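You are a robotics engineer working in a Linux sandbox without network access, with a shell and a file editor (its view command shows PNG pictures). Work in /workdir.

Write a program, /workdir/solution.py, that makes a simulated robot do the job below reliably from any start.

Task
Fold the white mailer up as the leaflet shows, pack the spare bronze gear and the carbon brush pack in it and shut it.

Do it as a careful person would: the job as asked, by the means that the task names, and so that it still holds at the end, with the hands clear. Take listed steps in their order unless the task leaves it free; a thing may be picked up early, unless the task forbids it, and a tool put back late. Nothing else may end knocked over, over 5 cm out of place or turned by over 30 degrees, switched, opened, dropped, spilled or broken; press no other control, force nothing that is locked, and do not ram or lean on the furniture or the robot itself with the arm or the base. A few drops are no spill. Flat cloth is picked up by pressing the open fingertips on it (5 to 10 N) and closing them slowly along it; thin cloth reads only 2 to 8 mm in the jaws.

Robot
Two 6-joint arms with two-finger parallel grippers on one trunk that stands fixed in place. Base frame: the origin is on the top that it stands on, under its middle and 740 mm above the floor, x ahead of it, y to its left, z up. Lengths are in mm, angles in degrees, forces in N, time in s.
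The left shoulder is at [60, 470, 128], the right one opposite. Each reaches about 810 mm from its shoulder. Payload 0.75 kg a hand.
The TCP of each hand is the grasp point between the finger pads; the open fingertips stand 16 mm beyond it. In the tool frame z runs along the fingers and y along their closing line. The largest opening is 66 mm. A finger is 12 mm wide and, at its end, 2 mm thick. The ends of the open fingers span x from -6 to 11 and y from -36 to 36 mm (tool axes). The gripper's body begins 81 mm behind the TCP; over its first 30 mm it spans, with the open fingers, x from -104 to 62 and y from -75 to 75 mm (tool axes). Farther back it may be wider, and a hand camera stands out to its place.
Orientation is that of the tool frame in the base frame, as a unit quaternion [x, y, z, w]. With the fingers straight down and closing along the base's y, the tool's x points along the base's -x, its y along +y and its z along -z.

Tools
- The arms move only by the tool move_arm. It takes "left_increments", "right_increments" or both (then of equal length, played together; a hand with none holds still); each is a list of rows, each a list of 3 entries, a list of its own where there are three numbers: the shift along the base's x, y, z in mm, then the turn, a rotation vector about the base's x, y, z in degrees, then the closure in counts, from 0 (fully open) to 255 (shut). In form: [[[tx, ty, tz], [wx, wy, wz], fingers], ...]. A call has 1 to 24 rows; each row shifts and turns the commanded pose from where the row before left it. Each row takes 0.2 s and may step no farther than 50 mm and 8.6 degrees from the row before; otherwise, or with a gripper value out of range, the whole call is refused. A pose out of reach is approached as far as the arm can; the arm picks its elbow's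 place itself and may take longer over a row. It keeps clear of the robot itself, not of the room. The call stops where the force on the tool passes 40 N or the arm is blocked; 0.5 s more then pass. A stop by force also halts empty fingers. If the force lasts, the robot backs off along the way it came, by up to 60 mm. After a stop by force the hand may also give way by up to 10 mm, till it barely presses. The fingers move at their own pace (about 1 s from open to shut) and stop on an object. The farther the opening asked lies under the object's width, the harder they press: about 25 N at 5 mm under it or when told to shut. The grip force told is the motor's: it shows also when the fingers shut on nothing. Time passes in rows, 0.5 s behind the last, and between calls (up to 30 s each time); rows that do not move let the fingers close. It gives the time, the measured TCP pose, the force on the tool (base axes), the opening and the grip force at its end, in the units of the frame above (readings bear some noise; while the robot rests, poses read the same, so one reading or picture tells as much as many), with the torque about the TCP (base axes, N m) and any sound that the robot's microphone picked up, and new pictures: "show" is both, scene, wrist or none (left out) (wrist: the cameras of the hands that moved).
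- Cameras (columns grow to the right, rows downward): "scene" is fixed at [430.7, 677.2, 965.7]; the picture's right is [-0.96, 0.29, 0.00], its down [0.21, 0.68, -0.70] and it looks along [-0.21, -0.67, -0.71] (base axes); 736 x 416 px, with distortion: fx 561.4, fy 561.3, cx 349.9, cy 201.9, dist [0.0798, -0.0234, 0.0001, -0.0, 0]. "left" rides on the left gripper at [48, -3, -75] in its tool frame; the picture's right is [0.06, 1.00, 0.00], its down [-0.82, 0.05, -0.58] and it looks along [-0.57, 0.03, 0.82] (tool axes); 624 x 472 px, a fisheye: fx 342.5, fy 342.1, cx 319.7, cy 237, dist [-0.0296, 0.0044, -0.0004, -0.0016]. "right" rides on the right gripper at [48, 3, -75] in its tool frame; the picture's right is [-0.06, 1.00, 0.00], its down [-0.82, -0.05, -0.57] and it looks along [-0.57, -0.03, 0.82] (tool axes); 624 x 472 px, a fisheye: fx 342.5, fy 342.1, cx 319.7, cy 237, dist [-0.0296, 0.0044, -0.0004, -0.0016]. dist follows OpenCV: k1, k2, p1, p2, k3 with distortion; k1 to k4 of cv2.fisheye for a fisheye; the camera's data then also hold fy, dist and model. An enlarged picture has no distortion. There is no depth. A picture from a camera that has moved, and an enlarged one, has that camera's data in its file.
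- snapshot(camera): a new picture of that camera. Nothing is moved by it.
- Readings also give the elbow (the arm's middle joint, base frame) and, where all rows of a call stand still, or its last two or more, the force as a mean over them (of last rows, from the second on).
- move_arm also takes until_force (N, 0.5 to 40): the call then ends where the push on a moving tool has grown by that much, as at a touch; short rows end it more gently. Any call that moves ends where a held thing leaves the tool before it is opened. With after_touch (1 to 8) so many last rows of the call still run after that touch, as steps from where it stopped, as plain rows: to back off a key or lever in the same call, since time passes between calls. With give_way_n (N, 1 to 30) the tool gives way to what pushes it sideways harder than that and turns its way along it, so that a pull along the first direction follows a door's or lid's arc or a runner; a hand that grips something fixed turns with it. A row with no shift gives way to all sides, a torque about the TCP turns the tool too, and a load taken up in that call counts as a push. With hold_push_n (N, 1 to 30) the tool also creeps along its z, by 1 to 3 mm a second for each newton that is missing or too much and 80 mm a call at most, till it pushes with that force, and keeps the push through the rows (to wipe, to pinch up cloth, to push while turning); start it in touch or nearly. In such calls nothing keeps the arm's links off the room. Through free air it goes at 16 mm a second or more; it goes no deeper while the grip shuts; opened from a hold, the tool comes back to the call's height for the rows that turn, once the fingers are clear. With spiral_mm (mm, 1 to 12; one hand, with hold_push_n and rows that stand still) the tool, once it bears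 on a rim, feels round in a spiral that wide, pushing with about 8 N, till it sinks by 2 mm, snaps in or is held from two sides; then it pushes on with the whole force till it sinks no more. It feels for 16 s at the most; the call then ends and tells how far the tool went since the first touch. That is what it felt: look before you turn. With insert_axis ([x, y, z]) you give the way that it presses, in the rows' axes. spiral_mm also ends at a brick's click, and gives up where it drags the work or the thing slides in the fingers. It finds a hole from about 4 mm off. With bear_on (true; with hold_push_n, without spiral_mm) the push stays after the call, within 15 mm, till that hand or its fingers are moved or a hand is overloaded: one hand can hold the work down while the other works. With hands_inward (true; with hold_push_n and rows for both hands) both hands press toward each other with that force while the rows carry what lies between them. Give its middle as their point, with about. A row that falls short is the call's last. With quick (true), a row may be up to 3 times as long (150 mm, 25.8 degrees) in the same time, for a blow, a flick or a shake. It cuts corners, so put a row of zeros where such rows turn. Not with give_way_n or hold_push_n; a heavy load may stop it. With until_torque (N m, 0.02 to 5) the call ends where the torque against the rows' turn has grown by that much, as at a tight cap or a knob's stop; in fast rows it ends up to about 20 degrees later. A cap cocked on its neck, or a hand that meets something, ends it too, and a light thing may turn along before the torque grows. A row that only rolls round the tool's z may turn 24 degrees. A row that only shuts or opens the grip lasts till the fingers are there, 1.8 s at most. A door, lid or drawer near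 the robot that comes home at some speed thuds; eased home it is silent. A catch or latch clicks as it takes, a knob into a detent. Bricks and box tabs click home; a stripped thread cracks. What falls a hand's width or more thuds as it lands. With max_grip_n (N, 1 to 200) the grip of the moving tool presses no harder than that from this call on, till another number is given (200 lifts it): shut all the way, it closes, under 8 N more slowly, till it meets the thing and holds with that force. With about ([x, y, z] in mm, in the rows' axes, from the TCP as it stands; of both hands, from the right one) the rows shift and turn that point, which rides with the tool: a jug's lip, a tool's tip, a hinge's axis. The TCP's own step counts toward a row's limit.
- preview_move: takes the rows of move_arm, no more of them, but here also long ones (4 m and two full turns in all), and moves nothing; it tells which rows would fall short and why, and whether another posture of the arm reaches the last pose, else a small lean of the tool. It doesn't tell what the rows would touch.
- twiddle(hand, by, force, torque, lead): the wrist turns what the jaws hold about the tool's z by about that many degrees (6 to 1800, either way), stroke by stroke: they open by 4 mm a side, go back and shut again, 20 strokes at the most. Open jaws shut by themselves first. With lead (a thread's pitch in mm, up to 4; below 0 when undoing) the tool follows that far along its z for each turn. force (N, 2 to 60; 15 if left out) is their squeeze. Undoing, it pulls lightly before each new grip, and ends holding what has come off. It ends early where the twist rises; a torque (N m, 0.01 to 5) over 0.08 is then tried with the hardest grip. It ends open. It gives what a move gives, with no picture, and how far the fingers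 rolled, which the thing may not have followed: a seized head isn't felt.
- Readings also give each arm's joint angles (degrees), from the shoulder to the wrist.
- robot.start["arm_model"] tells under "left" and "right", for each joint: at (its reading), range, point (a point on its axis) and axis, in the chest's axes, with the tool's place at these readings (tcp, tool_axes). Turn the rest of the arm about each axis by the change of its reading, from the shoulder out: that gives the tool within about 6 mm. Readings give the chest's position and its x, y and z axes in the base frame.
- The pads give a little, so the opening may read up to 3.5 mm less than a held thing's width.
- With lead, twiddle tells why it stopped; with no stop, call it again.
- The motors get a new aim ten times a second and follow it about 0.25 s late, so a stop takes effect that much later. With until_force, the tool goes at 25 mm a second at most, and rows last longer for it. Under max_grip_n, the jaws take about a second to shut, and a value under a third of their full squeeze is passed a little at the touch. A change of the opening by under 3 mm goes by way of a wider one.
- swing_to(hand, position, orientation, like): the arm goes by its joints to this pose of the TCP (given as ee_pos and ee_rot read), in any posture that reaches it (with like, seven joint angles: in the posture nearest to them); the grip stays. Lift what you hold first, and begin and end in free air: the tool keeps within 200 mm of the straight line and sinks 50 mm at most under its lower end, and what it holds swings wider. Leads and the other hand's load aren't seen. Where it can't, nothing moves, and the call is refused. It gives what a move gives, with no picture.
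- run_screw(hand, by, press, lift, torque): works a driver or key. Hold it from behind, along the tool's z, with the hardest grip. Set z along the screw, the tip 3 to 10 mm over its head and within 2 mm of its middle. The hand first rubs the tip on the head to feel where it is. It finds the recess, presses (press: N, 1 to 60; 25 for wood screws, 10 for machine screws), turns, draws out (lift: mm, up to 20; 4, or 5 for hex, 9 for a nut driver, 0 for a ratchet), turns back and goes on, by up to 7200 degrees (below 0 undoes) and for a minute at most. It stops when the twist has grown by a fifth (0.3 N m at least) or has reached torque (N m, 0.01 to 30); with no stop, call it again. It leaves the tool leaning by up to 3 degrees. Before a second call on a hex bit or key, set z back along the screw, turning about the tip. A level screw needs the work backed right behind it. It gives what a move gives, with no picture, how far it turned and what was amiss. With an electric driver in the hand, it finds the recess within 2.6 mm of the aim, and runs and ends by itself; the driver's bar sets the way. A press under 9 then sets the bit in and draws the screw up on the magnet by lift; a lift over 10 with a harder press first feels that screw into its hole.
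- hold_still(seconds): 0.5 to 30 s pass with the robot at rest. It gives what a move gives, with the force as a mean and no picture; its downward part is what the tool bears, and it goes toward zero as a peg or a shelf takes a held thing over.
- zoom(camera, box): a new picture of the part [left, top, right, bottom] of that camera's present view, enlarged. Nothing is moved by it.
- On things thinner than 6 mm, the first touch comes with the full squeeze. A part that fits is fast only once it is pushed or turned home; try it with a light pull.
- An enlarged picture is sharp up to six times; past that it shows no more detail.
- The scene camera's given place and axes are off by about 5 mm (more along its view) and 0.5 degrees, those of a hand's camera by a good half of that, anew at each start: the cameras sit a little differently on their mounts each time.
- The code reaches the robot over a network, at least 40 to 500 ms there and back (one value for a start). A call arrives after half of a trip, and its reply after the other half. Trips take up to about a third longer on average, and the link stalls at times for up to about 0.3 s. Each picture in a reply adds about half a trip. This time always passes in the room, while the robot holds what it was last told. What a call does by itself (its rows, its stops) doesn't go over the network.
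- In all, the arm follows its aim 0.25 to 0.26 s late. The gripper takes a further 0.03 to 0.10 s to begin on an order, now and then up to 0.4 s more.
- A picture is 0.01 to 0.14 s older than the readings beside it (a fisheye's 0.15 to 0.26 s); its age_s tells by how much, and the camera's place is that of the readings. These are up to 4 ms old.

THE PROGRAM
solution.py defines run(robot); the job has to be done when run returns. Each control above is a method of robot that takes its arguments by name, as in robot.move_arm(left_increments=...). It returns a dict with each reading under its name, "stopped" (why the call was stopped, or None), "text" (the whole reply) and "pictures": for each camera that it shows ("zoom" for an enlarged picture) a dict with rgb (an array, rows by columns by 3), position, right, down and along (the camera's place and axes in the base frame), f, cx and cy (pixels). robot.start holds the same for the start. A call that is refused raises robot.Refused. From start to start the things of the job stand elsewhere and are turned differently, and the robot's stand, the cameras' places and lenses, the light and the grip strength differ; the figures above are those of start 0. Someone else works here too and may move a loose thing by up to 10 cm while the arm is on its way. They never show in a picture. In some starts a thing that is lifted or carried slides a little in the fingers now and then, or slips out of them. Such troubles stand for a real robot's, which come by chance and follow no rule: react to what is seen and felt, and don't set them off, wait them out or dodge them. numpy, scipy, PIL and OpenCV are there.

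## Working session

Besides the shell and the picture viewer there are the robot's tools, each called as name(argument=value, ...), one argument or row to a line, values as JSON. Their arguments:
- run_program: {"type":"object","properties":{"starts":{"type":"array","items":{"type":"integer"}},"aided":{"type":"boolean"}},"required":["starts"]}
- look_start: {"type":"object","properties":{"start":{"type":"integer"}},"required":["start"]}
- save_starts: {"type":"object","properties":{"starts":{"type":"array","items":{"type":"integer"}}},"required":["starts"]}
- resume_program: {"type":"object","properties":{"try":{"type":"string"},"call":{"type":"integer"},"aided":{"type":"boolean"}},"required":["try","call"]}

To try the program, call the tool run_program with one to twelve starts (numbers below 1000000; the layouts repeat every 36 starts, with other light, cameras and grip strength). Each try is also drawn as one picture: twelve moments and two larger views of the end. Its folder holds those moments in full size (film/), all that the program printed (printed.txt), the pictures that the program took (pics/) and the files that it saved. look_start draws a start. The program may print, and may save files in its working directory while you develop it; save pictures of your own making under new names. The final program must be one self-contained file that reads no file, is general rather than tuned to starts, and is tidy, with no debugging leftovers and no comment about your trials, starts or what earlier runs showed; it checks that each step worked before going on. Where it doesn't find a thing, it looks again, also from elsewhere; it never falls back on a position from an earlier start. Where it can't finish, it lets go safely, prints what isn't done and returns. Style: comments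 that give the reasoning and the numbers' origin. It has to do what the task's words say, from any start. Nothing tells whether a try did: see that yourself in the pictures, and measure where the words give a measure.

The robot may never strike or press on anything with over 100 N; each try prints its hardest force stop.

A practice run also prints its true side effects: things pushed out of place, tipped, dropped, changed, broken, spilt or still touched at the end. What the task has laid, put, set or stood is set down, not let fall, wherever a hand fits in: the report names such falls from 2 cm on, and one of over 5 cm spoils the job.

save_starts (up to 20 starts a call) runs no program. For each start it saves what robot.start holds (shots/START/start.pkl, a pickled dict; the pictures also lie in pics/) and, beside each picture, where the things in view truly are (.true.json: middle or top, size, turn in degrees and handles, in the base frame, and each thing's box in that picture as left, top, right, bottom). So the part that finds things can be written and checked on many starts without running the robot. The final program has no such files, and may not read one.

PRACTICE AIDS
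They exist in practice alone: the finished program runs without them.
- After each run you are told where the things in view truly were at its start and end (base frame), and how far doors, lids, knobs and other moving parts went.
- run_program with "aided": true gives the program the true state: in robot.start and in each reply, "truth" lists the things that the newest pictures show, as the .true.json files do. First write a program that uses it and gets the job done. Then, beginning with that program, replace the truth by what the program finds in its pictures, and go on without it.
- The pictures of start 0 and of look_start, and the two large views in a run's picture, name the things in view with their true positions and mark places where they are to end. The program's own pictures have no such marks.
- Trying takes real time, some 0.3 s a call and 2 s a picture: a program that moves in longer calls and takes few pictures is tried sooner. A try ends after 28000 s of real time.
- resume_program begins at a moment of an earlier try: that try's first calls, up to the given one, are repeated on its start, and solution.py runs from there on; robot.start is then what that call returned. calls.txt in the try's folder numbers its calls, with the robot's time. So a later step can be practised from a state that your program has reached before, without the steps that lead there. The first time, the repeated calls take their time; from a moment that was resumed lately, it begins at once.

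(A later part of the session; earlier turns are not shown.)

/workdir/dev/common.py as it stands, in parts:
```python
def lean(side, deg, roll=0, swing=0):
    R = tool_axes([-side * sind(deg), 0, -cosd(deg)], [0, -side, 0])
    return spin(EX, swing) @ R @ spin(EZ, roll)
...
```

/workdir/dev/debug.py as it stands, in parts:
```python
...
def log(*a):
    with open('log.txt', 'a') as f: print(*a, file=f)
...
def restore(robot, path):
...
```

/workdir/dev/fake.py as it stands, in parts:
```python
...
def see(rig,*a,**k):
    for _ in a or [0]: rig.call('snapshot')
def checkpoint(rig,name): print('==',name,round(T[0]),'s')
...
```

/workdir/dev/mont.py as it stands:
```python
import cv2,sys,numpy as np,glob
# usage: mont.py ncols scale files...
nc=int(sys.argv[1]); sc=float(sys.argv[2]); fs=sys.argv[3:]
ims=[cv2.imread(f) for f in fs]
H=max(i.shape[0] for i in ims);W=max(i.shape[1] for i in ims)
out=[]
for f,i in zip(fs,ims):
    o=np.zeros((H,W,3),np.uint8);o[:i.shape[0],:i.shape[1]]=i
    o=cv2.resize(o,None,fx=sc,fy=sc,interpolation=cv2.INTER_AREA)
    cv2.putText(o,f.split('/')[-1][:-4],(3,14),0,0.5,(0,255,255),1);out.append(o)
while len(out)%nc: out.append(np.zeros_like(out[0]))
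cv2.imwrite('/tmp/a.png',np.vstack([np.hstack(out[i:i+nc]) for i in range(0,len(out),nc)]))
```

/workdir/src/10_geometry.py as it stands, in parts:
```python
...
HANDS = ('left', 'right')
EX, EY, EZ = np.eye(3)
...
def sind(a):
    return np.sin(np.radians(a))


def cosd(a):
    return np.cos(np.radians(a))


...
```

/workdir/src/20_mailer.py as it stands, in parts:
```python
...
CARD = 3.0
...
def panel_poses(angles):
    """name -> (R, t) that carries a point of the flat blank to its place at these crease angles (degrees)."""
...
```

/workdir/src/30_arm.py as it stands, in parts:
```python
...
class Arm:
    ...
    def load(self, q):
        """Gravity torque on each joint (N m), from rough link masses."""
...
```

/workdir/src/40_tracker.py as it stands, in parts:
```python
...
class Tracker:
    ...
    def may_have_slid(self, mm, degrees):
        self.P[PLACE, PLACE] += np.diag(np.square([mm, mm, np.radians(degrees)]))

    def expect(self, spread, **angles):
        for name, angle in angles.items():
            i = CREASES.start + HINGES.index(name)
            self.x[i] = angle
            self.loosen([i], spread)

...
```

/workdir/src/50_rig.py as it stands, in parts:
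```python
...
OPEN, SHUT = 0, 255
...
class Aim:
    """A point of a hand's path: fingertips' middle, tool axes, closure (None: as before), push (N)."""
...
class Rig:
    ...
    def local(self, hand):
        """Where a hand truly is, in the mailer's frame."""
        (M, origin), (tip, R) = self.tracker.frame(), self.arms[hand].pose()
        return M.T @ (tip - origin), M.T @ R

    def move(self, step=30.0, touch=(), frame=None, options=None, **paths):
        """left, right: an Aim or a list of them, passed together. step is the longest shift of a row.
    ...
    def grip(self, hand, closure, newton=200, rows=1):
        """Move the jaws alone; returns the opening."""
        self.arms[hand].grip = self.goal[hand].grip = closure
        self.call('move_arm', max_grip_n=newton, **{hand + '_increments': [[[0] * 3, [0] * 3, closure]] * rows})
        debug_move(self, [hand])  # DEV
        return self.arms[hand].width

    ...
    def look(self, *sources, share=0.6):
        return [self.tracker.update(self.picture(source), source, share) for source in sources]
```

```bash
cd /workdir; cat src/50_rig.py src/60_moves.py dev/e6.py dev/common.py dev/debug.py
```

```text
# ---------------------------------------------------------------- moving
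OPEN, SHUT = 0, 255


class Trouble(Exception):
    """A step can't be done or didn't work."""


class Aim:
    """A point of a hand's path: fingertips' middle, tool axes, closure (None: as before), push (N)."""

    def __init__(self, tip, R, grip=None, force=(0, 0, 0)):
        self.tip, self.R, self.grip, self.force = np.array(tip, float), R, grip, np.array(force, float)

    def moved(self, M, origin):
        return Aim(origin + M @ self.tip, M @ self.R, self.grip, M @ self.force)

    def toward(self, other, t):
        return Aim(self.tip + t * (other.tip - self.tip), exp_rot(t * log_rot(other.R @ self.R.T)) @ self.R,
                   other.grip, self.force + t * (other.force - self.force))


class Rig:
    """Moves the hands along paths given in the mailer's frame, and takes pictures into the tracker."""

    def __init__(self, robot):
        self.robot, self.reply = robot, robot.start
        self.arms = {hand: Arm(robot.start, hand) for hand in HANDS}
        self.tracker = Tracker(self.arms)
        self.goal = {hand: Aim(*arm.pose(), OPEN) for hand, arm in self.arms.items()}     # base frame

    def call(self, tool, **arguments):
        self.reply = getattr(self.robot, tool)(**arguments)
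        if 'left_ee_pos' in self.reply:
            for arm in self.arms.values():
                arm.read(self.reply)
        debug_call(self, tool)  # DEV
        return self.reply

    def local(self, hand):
        """Where a hand truly is, in the mailer's frame."""
        (M, origin), (tip, R) = self.tracker.frame(), self.arms[hand].pose()
        return M.T @ (tip - origin), M.T @ R

    def move(self, step=30.0, touch=(), frame=None, options=None, **paths):
        """left, right: an Aim or a list of them, passed together. step is the longest shift of a row.

        touch names the hands that may end up pressing on something without having been told to push.
        """
        M, origin = frame or self.tracker.frame()
        paths = {hand: path if isinstance(path, list) else [path] for hand, path in paths.items()}
        plan, at = {hand: [] for hand in paths}, {hand: self.goal[hand] for hand in paths}
        count = max(map(len, paths.values()))
        for i in range(count):
            ends, rows = {}, 1.0
            for hand, path in paths.items():
                end = ends[hand] = path[min(i, len(path) - 1)].moved(M, origin)
                end.grip = at[hand].grip if end.grip is None else end.grip
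                rows = max(rows, np.linalg.norm(end.tip - at[hand].tip) / step,
                           np.linalg.norm(end.force - at[hand].force) / 4,
                           np.degrees(np.linalg.norm(log_rot(end.R @ at[hand].R.T))) / min(7.0, 0.7 * step))
            rows = int(np.ceil(rows - 1e-6))
            shares = list(np.arange(1, rows + 1) / rows)
            if i == count - 1 and step > 12 and rows > 1:
                shares[-1:] = [1 - 0.3 / rows, 1.0]                 # ease out, or the joints overshoot
            for hand in paths:
                plan[hand] += [at[hand].toward(ends[hand], t) for t in shares]
            at = ends
        for hand, steps in plan.items():
            arm = self.arms[hand]
            q = arm.aim
            for i, aim in enumerate(steps):
                q = arm.solve(aim.tip, aim.R, q)
                if q is None:
                    raise Trouble(f'the {hand} hand cannot reach {np.round(aim.tip)}')
                steps[i] = (q + arm.give(q, aim.force), aim.grip)
        return self.play(plan, at, touch, options)

    def swing(self, wrist=1, **aims):
        """Go by the joints through free air: this gets past the straight wrist, where poses don't tell the way."""
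        M, origin = self.tracker.frame()
        aims = {hand: aim.moved(M, origin) for hand, aim in aims.items()}
        ends, rows = {}, 1
        for hand, aim in aims.items():
            arm = self.arms[hand]
            aim.grip = arm.grip if aim.grip is None else aim.grip
            ends[hand] = arm.posture(aim.tip, aim.R, wrist)
            if ends[hand] is None:
                raise Trouble(f'the {hand} hand cannot reach {np.round(aim.tip)}')
            way = [arm.forward(arm.aim + t * (ends[hand] - arm.aim)) for t in np.linspace(0, 1, 11)]
            for a, b in zip(way, way[1:]):
                rows = max(rows, np.linalg.norm(b[0] - a[0]) / 4, np.degrees(np.linalg.norm(log_rot(b[1] @ a[1].T))) / .75)
            rows = max(rows, np.degrees(np.abs(ends[hand] - arm.aim).max()) / 10)
        rows = int(np.ceil(rows))
        shares = [*np.arange(1, rows) / rows, 1 - .3 / rows, 1]
        plan = {hand: [(self.arms[hand].aim + t * (q - self.arms[hand].aim), aims[hand].grip) for t in shares]
                for hand, q in ends.items()}
        return self.play(plan, aims)

    def play(self, plan, ends, touch=(), options=None):
        """Send joint paths as rows. False if the robot stopped on the way."""
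        for first in range(0, len(next(iter(plan.values()))), 24):
            rows = {hand + '_increments': [self.arms[hand].row(*s) for s in steps[first:first + 24]]
                    for hand, steps in plan.items()}
            reply = self.call('move_arm', **rows, **(options or {}))
            if reply['stopped'] or any('out of reach' in key for key in reply):
                for hand, arm in self.arms.items():     # a stop sets both commands to where the hands are
                    arm.command, arm.aim, arm.side, arm.trimmed = arm.reading, arm.q.copy(), np.zeros(6), 0
                    self.goal[hand] = Aim(*arm.pose(), arm.grip)
                debug_move(self, plan)  # DEV
                return False
        for hand in plan:
            self.goal[hand] = ends[hand]
            if hand not in touch and not ends[hand].force.any():
                self.arms[hand].trim(0.6)
        debug_move(self, plan)  # DEV
        return True

    def grip(self, hand, closure, newton=200, rows=1):
        """Move the jaws alone; returns the opening."""
        self.arms[hand].grip = self.goal[hand].grip = closure
        self.call('move_arm', max_grip_n=newton, **{hand + '_increments': [[[0] * 3, [0] * 3, closure]] * rows})
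        debug_move(self, [hand])  # DEV
        return self.arms[hand].width

    def ease(self, hand):
        """Stop pressing without moving: the command goes to where the joints stand."""
        arm = self.arms[hand]
        arm.aim, arm.side = arm.q.copy(), np.zeros(6)
        self.goal[hand] = Aim(*arm.pose(), arm.grip)
        self.call('move_arm', **{hand + '_increments': [arm.row(arm.q, arm.grip)]})
        debug_move(self, [hand])  # DEV

    def picture(self, source):
        cam = Camera(self.call('snapshot', camera=source)['pictures'][source])
        if source != 'scene':
            cam.q = self.arms[source].q.copy()
        return cam

    def look(self, *sources, share=0.6):
        return [self.tracker.update(self.picture(source), source, share) for source in sources]


# ---------------------------------------------------------------- ways to handle card
def flat(point, z=0.0):
    return np.array([point[0], point[1], z], float)


def lower_finger(point, R, force=(0, 0, 0)):
    """The aim that puts the lower of the open fingertips at a point."""
    return Aim(np.asarray(point, float) + 33 * np.sign(R[2, 1]) * R[:, 1], R, OPEN, force)


def hold_down(rig, hand, point, R, newton=10.0):
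    """Press the shut fingertips on card that lies on the table."""
    low = CARD + 5 * abs(R[2, 0])           # a tilted fingertip meets the card with its corner
    rig.move(**{hand: Aim(flat(point, low + 15), R, SHUT)})
    rig.move(step=5, **{hand: [Aim(flat(point, low + 2), R), Aim(flat(point, low), R, force=-newton * EZ)]})


def lift_edge(rig, hand, edge, inward, radius, R, angle=50):
    """Raise a flap that lies flat: a fingertip on the table bears on its cut edge and takes it up by friction."""
    edge, inward = flat(edge), flat(inward)
    before = edge - 4 * inward
    rig.move(**{hand: lower_finger(before + 14 * EZ, R)})
    rig.tracker.may_have_slid(1.5, .5)
    rig.look(hand)
    rig.move(step=4, touch=[hand], **{hand: [lower_finger(before + z * EZ, R) for z in (3, 1, -1)]})
    table = rig.local(hand)[0][2] - 33 * abs(R[2, 1])
    path = [lower_finger(edge + d * inward + table * EZ, R) for d in (-1, 2, 4)]
    for a in (4, 9, 15, 22, 29, 36, 43, angle):
        spoke = sind(a) * EZ - cosd(a) * inward
        path.append(lower_finger(edge + radius * inward + table * EZ + (radius - 4 + a / 30) * spoke, R))
    rig.move(step=8, touch=[hand], **{hand: path})
    see(rig, hand)  # DEV
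    rig.move(step=20, **{hand: lower_finger(edge - 12 * inward + 45 * EZ, R)})
@guarded
def run(robot):
    rig = restore(robot, '/workdir/runs/012_start32/ck_cal.pkl'); tr = rig.tracker
    L = lean(1, 30); V = lean(-1, 15, 90)
    rig.move(right=lower_finger((-125, 162, 30), V), left=Aim((60, 155, 30), L, SHUT))
    hold_down(rig, 'left', (60, 155), L, 8)
    lift_edge(rig, 'right', (-120, 162), (1, 0), 48.4, V)
    tr.expect(12, **{'wing-': 25}); tr.may_have_slid(2, 1); rig.look('right')
    rig.move(left=Aim((60, 155, 25), L)); hold_down(rig, 'left', (58, 0), L)
    checkpoint(rig, 'a')
    def up(a, u, ln, yaw=0, z=0): return Aim(spin(EX, a) @ np.array([u, 110, z]) + [0, 49, 1.5], spin(EZ, yaw) @ lean(-1, ln), SHUT)
    rig.swing(-1, right=up(0, -135, 54, 0, 40))
    rig.move(right=[up(0, -125, 54, 0, 8), up(0, -102, 54, 0, 6)], step=12)
    rig.move(right=[up(8, -100, 58), up(15, -95, 68), up(20, -80, 76)], step=12); see(rig, 'right', 'zoom')
    rig.move(right=[up(25, -60, 80), up(35, -55, 85, 0, -5)], step=12); see(rig, 'right', 'zoom')
    rig.move(right=[up(45, -55, 90, -10, -5), up(60, -55, 90, -20, -5)], step=20); see(rig, 'zoom')
    rig.move(right=[up(a, -55, 90, -25, -3) for a in (75, 90, 105)], step=20); see(rig, 'zoom')
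    rig.move(right=[up(a, -55, 90, -25, -3) for a in (90, 75)], step=20); see(rig, 'right', 'zoom')
    checkpoint(rig, 'b')
def lean(side, deg, roll=0, swing=0):
    R = tool_axes([-side * sind(deg), 0, -cosd(deg)], [0, -side, 0])
    return spin(EX, swing) @ R @ spin(EZ, roll)
def calibrate(rig):
    for h in HANDS:
        cam = Camera(rig.robot.start['pictures'][h]); cam.q = rig.arms[h].q.copy(); rig.tracker.see_fingers(cam, h)
    views = [(70, 10, 150, 0, 0, 0), (120, -20, 110, 25, 70, 0), (130, 20, 100, 30, -70, 0), (110, -60, 90, 15, 0, 20), (160, 0, 70, 25, 0, 0)]
    for u, v, z, ln, roll, sw in views:
        rig.move(**{h: Aim((s * max(u, 115), v, z), lean(s, ln, roll * s, sw), OPEN) for h, s in (('left', 1), ('right', -1))})
        rig.look('left', 'right')
    rig.look('scene')
    for h in HANDS:
        c = rig.arms[h].calibration; log(h, np.degrees(c[:10]), c[10:13], np.degrees(c[13:]))
def leaning(deg, toward, jaws):
    """tool leaning by deg toward a compass direction (0=+u, 90=+v); jaws = direction of tool y"""
    return tool_axes([-sind(deg) * cosd(toward), -sind(deg) * sind(toward), -cosd(deg)], jaws)


# ---------------------------------------------------------------- DEV harness
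import pickle, os, traceback, time
T0 = time.time()
np.set_printoptions(precision=1, suppress=True, linewidth=170)
DBG = dict(calls=0, truth={}, fresh=set(), n=0)
def log(*a):
    with open('log.txt', 'a') as f: print(*a, file=f)
SHORT = {'front wall': 'front', 'back wall': 'back', 'lid': 'lid', 'tuck flap': 'flap'}
for _k, _s in (('right', '+'), ('left', '-')):
    SHORT.update({_k + ' front ear': 'front ear' + _s, _k + ' back ear': 'back ear' + _s, _k + ' outer wall': 'outer' + _s,
                  _k + ' wall top': 'top' + _s, _k + ' inner wall': 'inner' + _s, _k + ' lid wing': 'wing' + _s})
def abbr(n): return n.replace('front ear', 'fe').replace('back ear', 'be').replace('outer', 'o').replace('inner', 'i').replace('top', 't').replace('wing', 'w')
def debug_call(rig, tool):
    DBG['calls'] += 1; DBG['clock'] = rig.reply.get('clock', DBG.get('clock'))
    DBG['fresh'] = set()
    for t in rig.reply.get('truth', []):
        DBG['truth'][t['name']] = t; DBG['fresh'].add(t['name'])
    for l in rig.reply['text'].split('\n'):
        if not l.startswith(('clock', 'left_', 'right_', 'chest', 'left joints', 'right joints', 'stops so far')) and 'times; it has' not in l and l.strip() not in ('', 'taken') and not l.startswith('taken'):
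            log('   !', l[:200])
def truth_line():
    o = []
    for n in DBG['truth']:
        t = DBG['truth'][n]
        if n not in DBG['fresh']: continue
        if n == 'white mailer': o.insert(0, f"M({t['centre'][0]:.0f},{t['centre'][1]:.0f},{t['centre'][2]:.0f}) y{t['yaw']:.0f} t{t['tilt']}")
        elif 'now' in t and abs(t['now']) > .9: o.append(f"{abbr(SHORT[n[13:]])}={t['now']:.0f}")
    return ' '.join(o)
def debug_move(rig, paths):
    M, c = rig.tracker.frame(); o = f"#{DBG['calls']} {DBG['clock']:.0f}s/{time.time() - T0:.0f}"
    for h in paths:
        a = rig.arms[h]
        o += f" {h[0].upper()}{rig.local(h)[0]} e{M.T @ (a.pose()[0] - rig.goal[h].tip)} F{np.round(M.T @ a.force).astype(int)}" + (f" w{a.width}" if 0.3 < a.width < 65 else '') + (f' q{np.degrees(a.q[3:]).astype(int)}' if a.q[4] < .3 else '')
    log(o, '|', truth_line())
    with open('rec.pkl', 'ab') as f:
        pickle.dump({h: (a.q, a.command, a.force, a.side, DBG['calls']) for h, a in rig.arms.items() if h in paths}, f)
def debug_match(tr, cam, source, agree, in_view, good, x):
    sd = np.sqrt(np.diag(tr.P))
    log(f"#{DBG['calls']} match {source} {agree}/{in_view} {'ok' if good else 'BAD'} ({x[0]:.1f},{x[1]:.1f}) y{np.degrees(x[2]):.1f} sd{sd[:2]}",
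        ' '.join(f'{abbr(n)}={a:.0f}~{s:.0f}' for n, a, s in zip(HINGES, x[CREASES], sd[CREASES]) if abs(a) > 1 or s > 1), '|', truth_line())
    im = cv2.resize(cam.rgb[:, :, ::-1], None, fx=1, fy=1)
    px = tr.linearise(cam, source, np.r_[x, np.zeros(6)] if source != 'scene' else x)[0]
    for p in px: cv2.circle(im, (int(p[0] * 16), int(p[1] * 16)), 14, (0, 0, 255), -1, cv2.LINE_AA, 4)
    cv2.imwrite(f"m{DBG['calls']:03d}_{source}.jpg", im)
def checkpoint(rig, name):
    r, rep = rig.robot, rig.reply; rig.robot = rig.reply = None
    st = dict(rig.__dict__); st['arms'] = {h: a.__dict__ for h, a in rig.arms.items()}; st['goal'] = {h: (g.tip, g.R, g.grip, g.force) for h, g in rig.goal.items()}; st['tracker'] = {k: v for k, v in rig.tracker.__dict__.items() if k != 'arms'}
    pickle.dump((st, DBG), open(f'ck_{name}.pkl', 'wb')); rig.robot, rig.reply = r, rep
    log(f"== checkpoint {name} call {DBG['calls']}")
def restore(robot, path):
    st, d = pickle.load(open(path, 'rb')); DBG.update(d)
    rig = Rig.__new__(Rig); rig.__dict__.update(st); rig.robot, rig.reply = robot, robot.start
    rig.goal = {h: Aim(*(g if len(g) > 2 else (*g, 0))) for h, g in st['goal'].items()}
    rig.arms = {}
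    for h in HANDS:
        a = rig.arms[h] = Arm.__new__(Arm); a.__dict__.update(st['arms'][h])
    rig.tracker = Tracker.__new__(Tracker); rig.tracker.__dict__.update(st['tracker']); rig.tracker.arms = rig.arms
    return rig
def truth_place(rig, mm=1., deg=.5):
    t = DBG['truth']['white mailer']; rig.tracker.put(t['centre'][0], t['centre'][1], np.radians(t['yaw']), mm, deg)
def see(rig, *src, w=170, at=(0, 30, 30)):
    """pictures for me: zoom on the mailer, hand cameras"""
    for s in src or ('zoom',):
        if s == 'zoom':
            if 'scene' not in DBG: DBG['scene'] = rig.call('snapshot', camera='scene')['pictures']['scene']
            c = Camera(DBG['scene']); M, o = rig.tracker.frame(); P = o + M @ np.array(at, float)
            x, y = c.project(P); r = w * 1.5 * c.f[0] / np.linalg.norm(P - c.p)
            rig.call('zoom', camera='scene', box=[int(max(0, x - r)), int(max(0, y - r * .565)), int(min(736, x + r)), int(min(416, y + r * .565))])
        else: rig.call('snapshot', camera=s)
        log(f"#{DBG['calls']} see {s} |", truth_line())
def guarded(f):
    def run(robot):
        for t in robot.start.get('truth', []): DBG['truth'][t['name']] = t
        try: f(robot)
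        except Exception: log(traceback.format_exc()[-900:]); print('EXC')
    return run
```

```bash
cd /workdir; cat dev/e7.py; cat dev/fake.py; cat dev/off.py dev/build.py dev/last.sh; ls -la dev/e6.py dev/e7.py solution.py; ls runs/017_start32 runs/017_start32/* | head -60
```

```text
@guarded
def run(robot):
    rig = restore(robot, '/workdir/runs/012_start32/ck_cal.pkl'); tr = rig.tracker
    L = lean(1, 30)
    rig.move(right=lower_finger((-125, 162, 30), lean(-1, 15, 90)), left=Aim((65, 155, 30), L, SHUT))
    hold_down(rig, 'left', (65, 155), L, 8)
    for ln, push, ff, dz in ((15, 3, 0, 0), (15, 6, 0, -.5), (30, 2, 1, 0), (30, 4, 1, -.5), (56, 1, 2, .3), (56, 3, 2, 0)):
        R = lean(-1, ln, 90); log('--- lean', ln, push, ff, dz)
        def low(u, z, f=0): return lower_finger((u, 162, z), R, (f, 0, 0))
        rig.move(right=low(-124, 14), step=15); tr.may_have_slid(1.5, .5); rig.look('right')
        rig.move(right=[low(-124, 2), low(-124, -1)], step=3, touch=HANDS)
        z = rig.local('right')[0][2] - 33 * R[2, 1]
        rig.move(right=[low(-123, z + dz), low(-120 + push, z + dz, ff)], step=3, touch=HANDS)
        tip = rig.local('right')[0] - 33 * R[:, 1]; log('   table', round(z, 1), 'tip', tip)
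        rig.move(right=[low(-120 + push + .5, z + 4, ff), low(-120 + push + 1.5, z + 11, ff)], step=4, touch=HANDS)
        log('   tip', rig.local('right')[0] - 33 * R[:, 1]); see(rig, 'right')
        rig.move(right=low(-127, 14), step=15)
# kinematic stand-in for the robot + clearance report.  usage: python3 dev/fake.py  (runs /workdir/solution.py)
import os,sys,pickle
os.chdir('/tmp'); open('log.txt','w').close()
exec(open('/workdir/solution.py').read())
from scipy.spatial import cKDTree
def boxpts(lo,hi,d=7):
    g=[np.linspace(a,b,max(2,int((b-a)/d)+1)) for a,b in zip(lo,hi)]
    P=np.stack(np.meshgrid(*g),-1).reshape(-1,3); return P[((P==lo)|(P==hi)).any(1)]
def finger(w,s):
    P=[]
    for b in np.r_[0:20:2.5,20:80:5]:
        yi=w/2+.087*b; yo=w/2+np.interp(b,[0,50,80],[1.5,21,25]); x0,x1=np.interp(b,[0,65],[-3,-25]),np.interp(b,[0,65],[8,30])
        P+=[(x,s*y,14.5-b) for x in np.linspace(x0,x1,4) for y in (yi,yo)]
    return np.array(P)
BODY=dict(rail=boxpts((-20,-76,-102),(20,76,-72)),cam=boxpts((35,-15,-95),(62,15,-70)),d405=boxpts((-110,-22,-130),(-55,22,-85)),wrist=boxpts((-35,-35,-215),(35,35,-102),12))
def cloud(arm,q,w):
    tip,R=arm.pose(q); p=tip-R@TIP
    parts={k:p+v@R.T for k,v in dict(BODY,fp=finger(w,1),fm=finger(w,-1)).items()}
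    return parts
def paneldist(P,name,pose):
    R,t=pose; L=(P-t)@R; out=PANELS[name][3].astype(np.float32); dz=np.abs(L[:,2]-1.5)-1.5
    best=99
    for i in np.where(dz<8)[0]:
        d=-cv2.pointPolygonTest(out,(float(L[i,0]),float(L[i,1])),True)
        best=min(best,np.hypot(max(d,0),max(dz[i],0)) if (d>0 or dz[i]>0) else max(d,dz[i]))
    return best
class Fake:
    class Refused(Exception): pass
    def __init__(s): s.start=pickle.load(open(f'/workdir/shots/{int(sys.argv[1]) if len(sys.argv)>1 else 32}/start.pkl','rb')); s.start['truth']=[]
T=[0]; seen=set()
_row=Arm.row
def row(self,q,grip):
    self.trace=getattr(self,'trace',[])+[(q,grip)]; return _row(self,q,grip)
Arm.row=row
def call(rig,tool,**kw):
    DBG['calls']+=1; DBG['clock']=T[0]
    if tool=='move_arm':
        n=max(len(getattr(a,'trace',[])) for a in rig.arms.values()); T[0]+=.2*n+.9; worst={}
        M,o=rig.tracker.frame(); poses={k:(M@R,M@t+o) for k,(R,t) in panel_poses(rig.tracker.angles()).items()}
        def note(k,d,lim):
            if d<lim: worst[k]=min(worst.get(k,99),d)
        for i in range(n):
            C={}
            for h,a in rig.arms.items():
                tr=getattr(a,'trace',[]); q,g=tr[i] if tr else (a.q,a.grip)
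                if tr:
                    note(h[0]+' jointstep',-np.degrees(abs(q-a.q).max()),-16); note(h[0]+' J5',abs(np.degrees(q[4])),10)
                    note(h[0]+' J3',np.degrees(q[2]),25)
                a.q=q; a.width=66*(1-g/255); C[h]=cloud(a,q,a.width)
                for k,P in C[h].items():
                    if not tr and i: continue
                    if k[0]!='f': note(f'{h[0]} {k}-table',P[:,2].min(),20)
                    note(f'{h[0]} {k}-mast',(np.hypot(P[:,0],P[:,1])-np.where(P[:,2]<70,45,25)).min(),15)
                    if k[0]!='f' or os.environ.get('FING'):
                        for nm in PANELS: note(f'{h[0]} {k}-{abbr(nm)}',paneldist(P,nm,poses[nm]),6 if k[0]!='f' else 1)
            note('hands',cKDTree(np.vstack(list(C['left'].values()))).query(np.vstack(list(C['right'].values())))[0].min(),20)
        for a in rig.arms.values(): a.trace=[]
        if worst: print(f"#{DBG['calls']} {DBG.get('stage','')}",', '.join(f'{k} {v:.0f}' for k,v in worst.items()))
    else: T[0]+=.5
    rig.reply={'stopped':None,'text':''}; return rig.reply
Rig.call=call; Arm.trim=lambda s,g:None
Rig.look=lambda rig,*s,**k:[rig.call('snapshot') is not None for _ in s]
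def see(rig,*a,**k):
    for _ in a or [0]: rig.call('snapshot')
def checkpoint(rig,name): print('==',name,round(T[0]),'s')
run(Fake()); print('time',round(T[0])); 
l=open('log.txt').read()
if 'Traceback' in l or 'Trouble' in l or 'Error' in l: print(l[-500:])
# offline helpers: exec the library, load a checkpoint
import glob,os,pickle,sys
os.chdir('/tmp')
exec(''.join(open(f).read() for f in sorted(glob.glob('/workdir/src/*.py')))+open('/workdir/dev/debug.py').read()+open('/workdir/dev/common.py').read())
class FR:
    def __init__(s,n=32): s.start=pickle.load(open(f'/workdir/shots/{n}/start.pkl','rb'))
import sys,glob,re
# build.py <exp.py> : dev build.   build.py final : strips '# DEV' lines
src=''.join(open(f).read() for f in sorted(glob.glob('/workdir/src/*.py')))
if sys.argv[1]=='final':
    src=''.join(l for l in src.splitlines(True) if not l.rstrip().endswith('# DEV'))
else:
    src+=open('/workdir/dev/debug.py').read()+open('/workdir/dev/common.py').read()+'\n'+open(sys.argv[1]).read()
open('/workdir/solution.py','w').write(src); compile(src,'s','exec')
#!/bin/bash
# last.sh [n lines] : tail of newest run's log
d=$(ls -td /workdir/runs/*/ | head -1); echo $d $(date +%T); tail -n ${1:-40} $d/log.txt | cut -c1-${2:-230}
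-rw-r--r-- 1 agent agent  1303 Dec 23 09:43 dev/e6.py
-rw-r--r-- 1 agent agent  1188 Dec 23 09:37 dev/e7.py
-rw-r--r-- 1 agent agent 43044 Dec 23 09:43 solution.py
runs/017_start32/calls.txt
runs/017_start32/film.png
runs/017_start32/log.txt
runs/017_start32/m021_right.jpg
runs/017_start32/m028_right.jpg
runs/017_start32/m035_right.jpg
runs/017_start32/m042_right.jpg
runs/017_start32/m049_right.jpg
runs/017_start32/m056_right.jpg
runs/017_start32/printed.txt
runs/017_start32/rec.pkl
runs/017_start32/solution.py

runs/017_start32:
calls.txt
film
film.png
log.txt
m021_right.jpg
m028_right.jpg
m035_right.jpg
m042_right.jpg
m049_right.jpg
m056_right.jpg
pics
printed.txt
rec.pkl
solution.py

runs/017_start32/film:
00_20s.png
01_20s.png
02_26s.png
03_32s.png
04_38s.png
05_44s.png
06_44s.png
07_50s.png
08_55s.png
09_61s.png
10_66s.png
11_69s.png

runs/017_start32/pics:
021_scene.json
021_scene.png
027_right.json
027_right.png
032_right.json
032_right.png
035_right.json
035_right.png
040_right.json
040_right.png
043_right.json
043_right.png
048_right.json
048_right.png
051_right.json
051_right.png
```

View /workdir/start0/pics/000_scene.png

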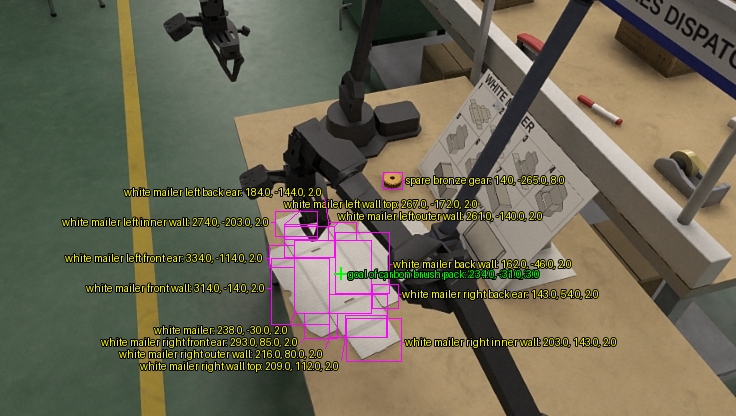

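```bash
cd /workdir; grep -rl "spares box" runs | head; for r in 010 014 012; do echo == $r; cat runs/${r}_start32/printed.txt | tail -5 | cut -c1-400; done; ls runs/014_start32; python3 - <<'E'
import json
t=json.load(open('/workdir/shots/32/pics/000_scene.true.json'))
t=t if isinstance(t,list) else t.get('things',t)
for x in t[:40]: print(str(x)[:330])
E
```

```text
== 010
== 014
== 012
calls.txt
ck_a.pkl
ck_b.pkl
film
film.png
log.txt
pics
printed.txt
rec.pkl
solution.py
{'name': 'white mailer', 'centre': [247.0, 25.0, 2.0], 'size': [166.0, 98.0, 3.0], 'yaw': 93.0, 'tilt': 0, 'foot_top_z': [0.0, 3.0], 'box': [338, 203, 392, 248]}
{'name': 'spare bronze gear', 'centre': [277.0, -340.0, 8.0], 'size': [48.0, 48.0, 16.0], 'yaw': -72.0, 'tilt': 0, 'foot_top_z': [0.0, 16.0], 'box': [283, 292, 301, 309]}
{'name': 'white mailer inside', 'top': [243.0, 25.0, 3.0], 'size': [122.0, 71.0], 'yaw': 93.0}
{'name': 'carbon brush pack', 'centre': [60.0, -215.0, 9.0], 'size': [52.0, 36.0, 17.0], 'yaw': 138.0, 'tilt': 0, 'foot_top_z': [0.0, 17.0], 'box': [265, 229, 277, 245]}
{'name': 'white mailer front wall', 'centre': [325.0, 29.0, 2.0], 'moves': 'turns', 'axis': [0.05, -1.0, 0.0], 'pivot': [296.0, 28.0, 2.0], 'now': 0.0, 'shut_open': [90.0, 0.0], 'box': [362, 217, 406, 256]}
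{'name': 'white mailer left front ear', 'centre': [329.0, -72.0, 2.0], 'handles': [[326.0, -88.0, 2.0]], 'moves': 'turns', 'axis': [-1.0, -0.05, 0.0], 'pivot': [330.0, -51.0, 2.0], 'now': -0.0, 'shut_open': [90.0, 0.0], 'box': [355, 248, 377, 262]}
{'name': 'white mailer left outer wall', 'centre': [253.0, -87.0, 2.0], 'moves': 'turns', 'axis': [-1.0, -0.05, 0.0], 'pivot': [251.0, -58.0, 2.0], 'now': -0.0, 'shut_open': [90.0, 0.0], 'box': [325, 232, 361, 260]}
{'name': 'white mailer left wall top', 'centre': [254.0, -119.0, 2.0], 'moves': 'turns', 'axis': [-1.0, -0.05, 0.0], 'pivot': [254.0, -116.0, 2.0], 'now': -0.0, 'shut_open': [90.0, 0.0], 'box': [325, 244, 349, 260]}
{'name': 'white mailer back wall', 'centre': [169.0, 22.0, 2.0], 'moves': 'turns', 'axis': [-0.05, 1.0, 0.0], 'pivot': [198.0, 23.0, 2.0], 'now': -0.0, 'shut_open': [90.0, 0.0], 'box': [324, 195, 368, 232]}
{'name': 'white mailer left back ear', 'centre': [176.0, -79.0, 2.0], 'handles': [[180.0, -95.0, 2.0]], 'moves': 'turns', 'axis': [-1.0, -0.05, 0.0], 'pivot': [172.0, -58.0, 2.0], 'now': 0.0, 'shut_open': [90.0, 0.0], 'box': [320, 224, 337, 240]}
{'name': 'white mailer left inner wall', 'centre': [256.0, -151.0, 2.0], 'handles': [[257.0, -172.0, 2.0]], 'moves': 'turns', 'axis': [-1.0, -0.05, 0.0], 'pivot': [254.0, -123.0, 2.0], 'now': -0.0, 'shut_open': [90.0, 0.0], 'box': [314, 245, 348, 271]}
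{'name': 'white mailer right front ear', 'centre': [319.0, 130.0, 2.0], 'handles': [[314.0, 146.0, 2.0]], 'moves': 'turns', 'axis': [1.0, 0.05, 0.0], 'pivot': [322.0, 109.0, 2.0], 'now': -0.0, 'shut_open': [90.0, 0.0], 'box': [392, 210, 410, 225]}
{'name': 'white mailer right outer wall', 'centre': [242.0, 138.0, 2.0], 'moves': 'turns', 'axis': [1.0, 0.05, 0.0], 'pivot': [243.0, 109.0, 2.0], 'now': -0.0, 'shut_open': [90.0, 0.0], 'box': [369, 193, 403, 216]}
{'name': 'white mailer right back ear', 'centre': [166.0, 123.0, 2.0], 'handles': [[169.0, 139.0, 2.0]], 'moves': 'turns', 'axis': [1.0, 0.05, 0.0], 'pivot': [165.0, 101.0, 2.0], 'now': 0.0, 'shut_open': [90.0, 0.0], 'box': [360, 192, 374, 203]}
{'name': 'white mailer right wall top', 'centre': [240.0, 170.0, 2.0], 'moves': 'turns', 'axis': [1.0, 0.05, 0.0], 'pivot': [241.0, 166.0, 2.0], 'now': -0.0, 'shut_open': [90.0, 0.0], 'box': [379, 192, 402, 205]}
{'name': 'white mailer lid', 'centre': [93.0, 18.0, 2.0], 'moves': 'turns', 'axis': [-0.05, 1.0, 0.0], 'pivot': [140.0, 20.0, 2.0], 'now': -0.0, 'shut_open': [90.0, 0.0], 'box': [320, 185, 352, 222]}
```

```bash
cd /workdir; cat > src/60_moves.py <<'E'


# ---------------------------------------------------------------- ways to handle card
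def flat(point, z=0.0):
    return np.array([point[0], point[1], z], float)


def lower_finger(point, R, force=(0, 0, 0)):
    """The aim that puts the lower of the open fingertips at a point."""
    return Aim(np.asarray(point, float) + 33 * np.sign(R[2, 1]) * R[:, 1], R, OPEN, force)


def hold_down(rig, hand, point, R, newton=10.0):
    """Press the shut fingertips on card that lies on the table."""
    low = CARD + 5 * abs(R[2, 0])           # a tilted fingertip meets the card with its corner
    rig.move(**{hand: Aim(flat(point, low + 15), R, SHUT)})
    rig.move(step=5, **{hand: [Aim(flat(point, low + 2), R), Aim(flat(point, low), R, force=-newton * EZ)]})


def meet_edge(rig, hand, edge, inward, R):
    """Set the outer of the open fingers on the table before a cut edge; returns the height that it reads there."""
    before = flat(edge) - 4 * flat(inward)
    rig.move(**{hand: lower_finger(before + 14 * EZ, R)})
    rig.tracker.may_have_slid(1.5, .5)
    rig.look(hand)
    rig.move(step=4, touch=[hand], **{hand: [lower_finger(before + z * EZ, R) for z in (3, 1, -1)]})
    return rig.local(hand)[0][2] - 33 * abs(R[2, 1])


def lift_path(edge, inward, radius, table, angles):
    """Where the fingertip goes to raise a flat flap: it bears on the cut edge, which friction takes along."""
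    edge, inward = flat(edge, table), flat(inward)
    path = [edge + d * inward for d in (-1, 2, 4)]
    for a in angles:
        # Past 30 degrees the edge can slide up the pad, and the fingertip gets under the flap.
        reach = radius - np.interp(a, [30, 65], [4, 15])
        path.append(edge + radius * inward + reach * (sind(a) * EZ - cosd(a) * inward))
    return path
E
cat > dev/e8.py <<'E'
@guarded
def run(robot):
    rig = restore(robot, '/workdir/runs/012_start32/ck_cal.pkl'); tr = rig.tracker
    L = lean(1, 30); V = lean(-1, 15, 90)
    rig.move(right=lower_finger((-125, 162, 30), V), left=Aim((60, 155, 30), L, SHUT))
    hold_down(rig, 'left', (60, 155), L, 8)
    z = meet_edge(rig, 'right', (-120, 162), (1, 0), V)
    P = [lower_finger(p, V) for p in lift_path((-120, 162), (1, 0), 48.4, z, (4, 9, 15, 22, 30, 40, 50, 60, 75, 90, 103))]
    rig.move(step=8, touch=HANDS, right=P[:8]); see(rig, 'right')
    rig.move(step=8, touch=HANDS, right=P[8:11])
    rig.move(step=8, touch=HANDS, right=P[11:])
    W = lean(-1, 0, 90)
    rig.move(right=Aim((-71.6, 162, 30), W, OPEN), left=Aim((60, 155, 25), L), step=15)
    tr.expect(8, **{'wing-': 88}); tr.may_have_slid(2, 1); rig.look('right')
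    hold_down(rig, 'left', (58, 0), L)
    checkpoint(rig, 'a')
    rig.grip('right', SHUT)
    def held(b, l):
        R, t = panel_poses(dict(back=b, lid=l - b))['lid']
        return Aim(R @ np.array([-71.6, 162, 30]) + t, R @ W)
    for b, l in ((8, 8), (16, 16), (30, 30), (45, 35), (60, 40), (75, 45), (90, 50), (104, 55)):
        rig.move(right=held(b, l), step=10, touch=HANDS); log('   asked', b, l - b)
        if b in (30, 104): see(rig, 'zoom')
    rig.grip('right', OPEN); see(rig, 'zoom')
    checkpoint(rig, 'b')
E
python3 dev/build.py dev/e8.py; python3 dev/fake.py 32; grep -h "w-=" runs/013_start32/log.txt | cut -c1-200 | head -8
```

```text
#26  hands 1, r cam-mast 14
#27  hands 4
== a 23 s
#39  hands 19
== b 38 s
time 38
```

```bash
cd /workdir; sed -i 's/L = lean(1, 30); V/L = lean(1, 30); L2 = spin(EX, 25) @ lean(1, 30, 90); V/; s/left=Aim((60, 155, 30), L, SHUT)/left=Aim((64, 150, 30), L2, SHUT)/; s/(60, 155), L, 8/(64, 150), L2, 8/; s/left=Aim((60, 155, 25), L)/left=Aim((64, 150, 25), L2)/' dev/e8.py; python3 dev/build.py dev/e8.py; python3 dev/fake.py 32;  sed -i 's/lean(1, 30, 90); V/lean(1, 30, -90); V/' dev/e8.py;  python3 dev/build.py dev/e8.py; python3 dev/fake.py 32
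```

```text
#26  r cam-mast 14
== a 25 s
#39  hands 19
== b 39 s
time 39
#26  r cam-mast 14
== a 26 s
#39  hands 19
== b 40 s
time 40
```

```bash
cd /workdir; sed -i 's/lean(1, 30, -90); V/lean(1, 30, 90); V/' dev/e8.py;  python3 dev/build.py dev/e8.py
```

```text
(no output)
```

resume_program(
  try="012_start32",
  call=16,
  aided=true,
)

```text
start 32: the program ran to its end; ended at 56 s after 28 calls; force stops 1, the hardest at 40 N; side effects: spares box is still touched; picture: runs/018_start32/film.png
truly, at the start (base frame, mm): white mailer middle [247.0, 25.0, 2.0], turned 93.0 degrees; spare bronze gear middle [277.0, -340.0, 8.0], turned -72.0 degrees; white mailer inside top [243.0, 25.0, 3.0], turned 93.0 degrees; carbon brush pack middle [60.0, -215.0, 9.0], turned 138.0 degrees; white mailer front wall middle [325.0, 29.0, 2.0], turned to 0.0 degrees (shut 90.0, open 0.0); white mailer left front ear middle [329.0, -72.0, 2.0], turned to -0.0 degrees (shut 90.0, open 0.0); white mailer left outer wall middle [253.0, -87.0, 2.0], turned to -0.0 degrees (shut 90.0, open 0.0); white mailer left wall top middle [254.0, -119.0, 2.0], turned to -0.0 degrees (shut 90.0, open 0.0); white mailer back wall middle [169.0, 22.0, 2.0], turned to -0.0 degrees (shut 90.0, open 0.0); white mailer left back ear middle [176.0, -79.0, 2.0], turned to 0.0 degrees (shut 90.0, open 0.0); white mailer left inner wall middle [256.0, -151.0, 2.0], turned to -0.0 degrees (shut 90.0, open 0.0); white mailer right front ear middle [319.0, 130.0, 2.0], turned to -0.0 degrees (shut 90.0, open 0.0); white mailer right outer wall middle [242.0, 138.0, 2.0], turned to -0.0 degrees (shut 90.0, open 0.0); white mailer right back ear middle [166.0, 123.0,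 2.0], turned to 0.0 degrees (shut 90.0, open 0.0); white mailer right wall top middle [240.0, 170.0, 2.0], turned to -0.0 degrees (shut 90.0, open 0.0); white mailer lid middle [93.0, 18.0, 2.0], turned to -0.0 degrees (shut 90.0, open 0.0)
truly, at the end (base frame, mm): white mailer middle [247.0, 26.0, 2.0], turned 93.0 degrees; spare bronze gear middle [277.0, -340.0, 8.0], turned -72.0 degrees; white mailer inside top [243.0, 26.0, 3.0], turned 93.0 degrees; carbon brush pack middle [60.0, -215.0, 9.0], turned 138.0 degrees; white mailer right outer wall middle [242.0, 138.0, 2.0], turned to 0.0 degrees (shut 90.0, open 0.0); white mailer right wall top middle [241.0, 171.0, 2.0], turned to -0.0 degrees (shut 90.0, open 0.0); white mailer right back ear middle [166.0, 124.0, 2.0], turned to 0.2 degrees (shut 90.0, open 0.0); white mailer right front ear middle [319.0, 131.0, 2.0], turned to 0.0 degrees (shut 90.0, open 0.0); white mailer back wall middle [169.0, 23.0, 2.0], turned to 0.0 degrees (shut 90.0, open 0.0); white mailer front wall middle [325.0, 30.0, 2.0], turned to 0.0 degrees (shut 90.0, open 0.0); white mailer right inner wall middle [239.0, 202.0, 2.0], turned to -0.0 degrees (shut 90.0, open 0.0); white mailer left outer wall middle [252.0, -86.0, 2.0], turned to 0.0 degrees (shut 90.0, open 0.0); white mailer left back ear middle [175.0, -78.0, 2.0], turned to 0.1 degrees (shut 90.0, open 0.0); white mailer left wall top middle [254.0, -119.0, 2.0], turned to -0.0 degrees (shut 90.0, open 0.0); white mailer right lid wing middle [89.0, 112.0, 2.0], turned to 0.3 degrees (shut 90.0, open 0.0); white mailer lid middle [93.0, 19.0, 2.0], turned to -0.0 degrees (shut 90.0, open 0.0)
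truly, parts that move: white mailer front wall turns from 90 (shut) to 0 (open) degrees: 0 at the start, 0 to 0 on the way, 0 at the end; white mailer left front ear turns from 90 (shut) to 0 (open) degrees: -0 at the start, -0 to -0 on the way, -0 at the end; white mailer left outer wall turns from 90 (shut) to 0 (open) degrees: -0 at the start, -0 to -0 on the way, 0 at the end; white mailer left wall top turns from 90 (shut) to 0 (open) degrees: -0 at the start, -0 to -0 on the way, -0 at the end; white mailer back wall turns from 90 (shut) to 0 (open) degrees: -0 at the start, -0 to -0 on the way, 0 at the end; white mailer left back ear turns from 90 (shut) to 0 (open) degrees: 0 at the start, 0 to 0.1 on the way, 0.1 at the end; white mailer left inner wall turns from 90 (shut) to 0 (open) degrees: -0 at the start, -0 to -0 on the way, -0 at the end; white mailer right front ear turns from 90 (shut) to 0 (open) degrees: -0 at the start, -0 to -0 on the way, 0 at the end
```

```bash
cd /workdir; dev/last.sh 45
```

```text
/workdir/runs/018_start32/ 10:22:44
#17 24s/5 R[-94.2 161.5  37.1] e[-1.1 -0.5 -1.5] F[-10   3   0] L[ 64.  151.8  28.6] e[-0.   1.8 -1.4] F[7 3 2] | M(247,25,2) y93 t0
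#18 25s/6 L[ 64.8 149.5  19.2] e[ 0.8 -0.5 -0.9] F[1 0 4] | M(247,25,2) y93 t0
#19 26s/7 L[ 65.6 150.4   3.7] e[ 1.6  0.4 -1.5] F[ 7  1 16] | M(247,25,2) y93 t0
#20 27s/9 R[-92.4 162.9  21.7] e[-0.3  0.9 -0.9] F[2 0 5] | M(247,25,2) y93 t0
#21 match right 227/243 ok (248.0,26.9) y92.8 sd[1.3 1.5]  | M(247,25,2) y93 t0
#22 29s/14 R[-92.3 162.5   9.3] e[-0.2  0.5  1.8] F[-1  0 15] | M(247,25,2) y93 t0
#23 31s/17 R[-85.4 162.1  26.8] e[-7.2  0.1 -4.7] F[-7  0 -7] | M(247,25,2) y93 t0 w-=22
#24 see right | M(247,25,2) y93 t0 w-=22
   ! stopped in row 4 (right hand): the force on the tool passed its limit at 40 N (the readings are from after the stop); the commanded pose is now the measured one
#25 33s/22 R[-82.1 162.3  27.3] e[0. 0. 0.] F[ 8 -1  0] | M(247,26,2) y93 t0 w-=7
#26 35s/26 R[-29.7 160.9  48.8] e[ 2.5 -1.1  7. ] F[-10   1   0] | M(247,26,2) y93 t0 w-=7
#27 37s/27 R[-68.8 161.7  37.1] e[ 2.8 -0.3  7.1] F[-11   1   0] L[ 59.2 150.1  30.1] e[-4.8  0.1  5.1] F[-3 -2 -5] | M(247,26,2) y93 t0 w-=7
#28 match right 202/205 ok (248.7,26.8) y92.4 sd[1.4 1.5] w-=88~8 | M(247,26,2) y93 t0 w-=7
#29 40s/32 L[57.3 -0.5 20.9] e[-0.7 -0.5  0.4] F[8 5 1] | M(247,26,2) y93 t0 w-=7
#30 42s/35 L[59.3 -0.3  5.2] e[ 1.3 -0.3 -0.3] F[-2 -2 15] | M(247,26,2) y93 t0 w-=7
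== checkpoint a call 30
#31 44s/37 R[-68.8 162.   36.6] e[ 4.  -0.1  6.6] F[-5  0  0] | M(247,26,2) y93 t0 w-=7
#32 44s/39 R[-70.8 156.3  47. ] e[ 0.8 -0.6  1.5] F[-10   3   0] | M(247,26,2) y93 t0 w-=7
   asked 8 0
#33 46s/40 R[-70.2 149.5  62.2] e[ 1.4 -0.3  2.1] F[-10   3  -1] | M(247,26,2) y93 t0 w-=7
   asked 16 0
#34 47s/43 R[-69.9 131.7  85.8] e[ 1.7 -0.9  3.1] F[-10   5   0] | M(247,26,2) y93 t0 w-=7
   asked 30 0
#36 see zoom | M(247,26,2) y93 t0 w-=7
#37 48s/47 R[-70.  117.6 101.6] e[ 1.6 -1.1  4.2] F[-11   6  -1] | M(247,26,2) y93 t0 w-=7
   asked 45 -10
#38 49s/49 R[-70.  100.5 112.8] e[ 1.6 -1.3  3.9] F[-11   7  -1] | M(247,26,2) y93 t0 w-=7
   asked 60 -20
#39 51s/51 R[-70.2  82.3 121.1] e[ 1.4 -0.5  4.5] F[-12   8   0] | M(247,26,2) y93 t0 w-=7
   asked 75 -30
#40 52s/52 R[-69.8  61.7 124.7] e[ 1.8 -0.8  4.8] F[-12   9  -2] | M(247,26,2) y93 t0 w-=7
   asked 90 -40
#41 53s/54 R[-70.8  41.8 124.1] e[ 0.8 -1.4  4.9] F[-13  11   0] | M(247,26,2) y93 t0
   asked 104 -49
#42 see zoom | M(247,26,2) y93 t0
#43 55s/59 R[-70.6  41.2 124.8] e[ 1.  -2.   5.6] F[-3  4 -1] | M(247,26,2) y93 t0
#44 see zoom | M(247,26,2) y93 t0
== checkpoint b call 44
```

```bash
cd /workdir; ls runs/018_start32/pics runs/018_start32/film | tr '\n' ' '; cat runs/018_start32/calls.txt | sed -n 21,27p | cut -c1-900; python3 dev/mont.py 2 1 runs/018_start32/pics/*right.png runs/018_start32/film/0[345]*.png
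```

```text
runs/018_start32/film: 00_20s.png 01_20s.png 02_20s.png 03_26s.png 04_33s.png 05_40s.png 06_40s.png 07_46s.png 08_47s.png 09_53s.png 10_53s.png 11_56s.png  runs/018_start32/pics: 021_scene.json 021_scene.png 027_right.json 027_right.png 030_right.json 030_right.png 035_right.json 035_right.png 044_scene.json 044_scene.png 045_zoom.json 045_zoom.png 052_zoom.json 052_zoom.png 054_zoom.json 054_zoom.png 21 27.2 s snapshot
22 29.0 s move_arm
23 31.3 s move_arm
24 31.3 s snapshot
25 33.0 s move_arm
26 35.2 s move_arm
27 36.6 s move_arm
```

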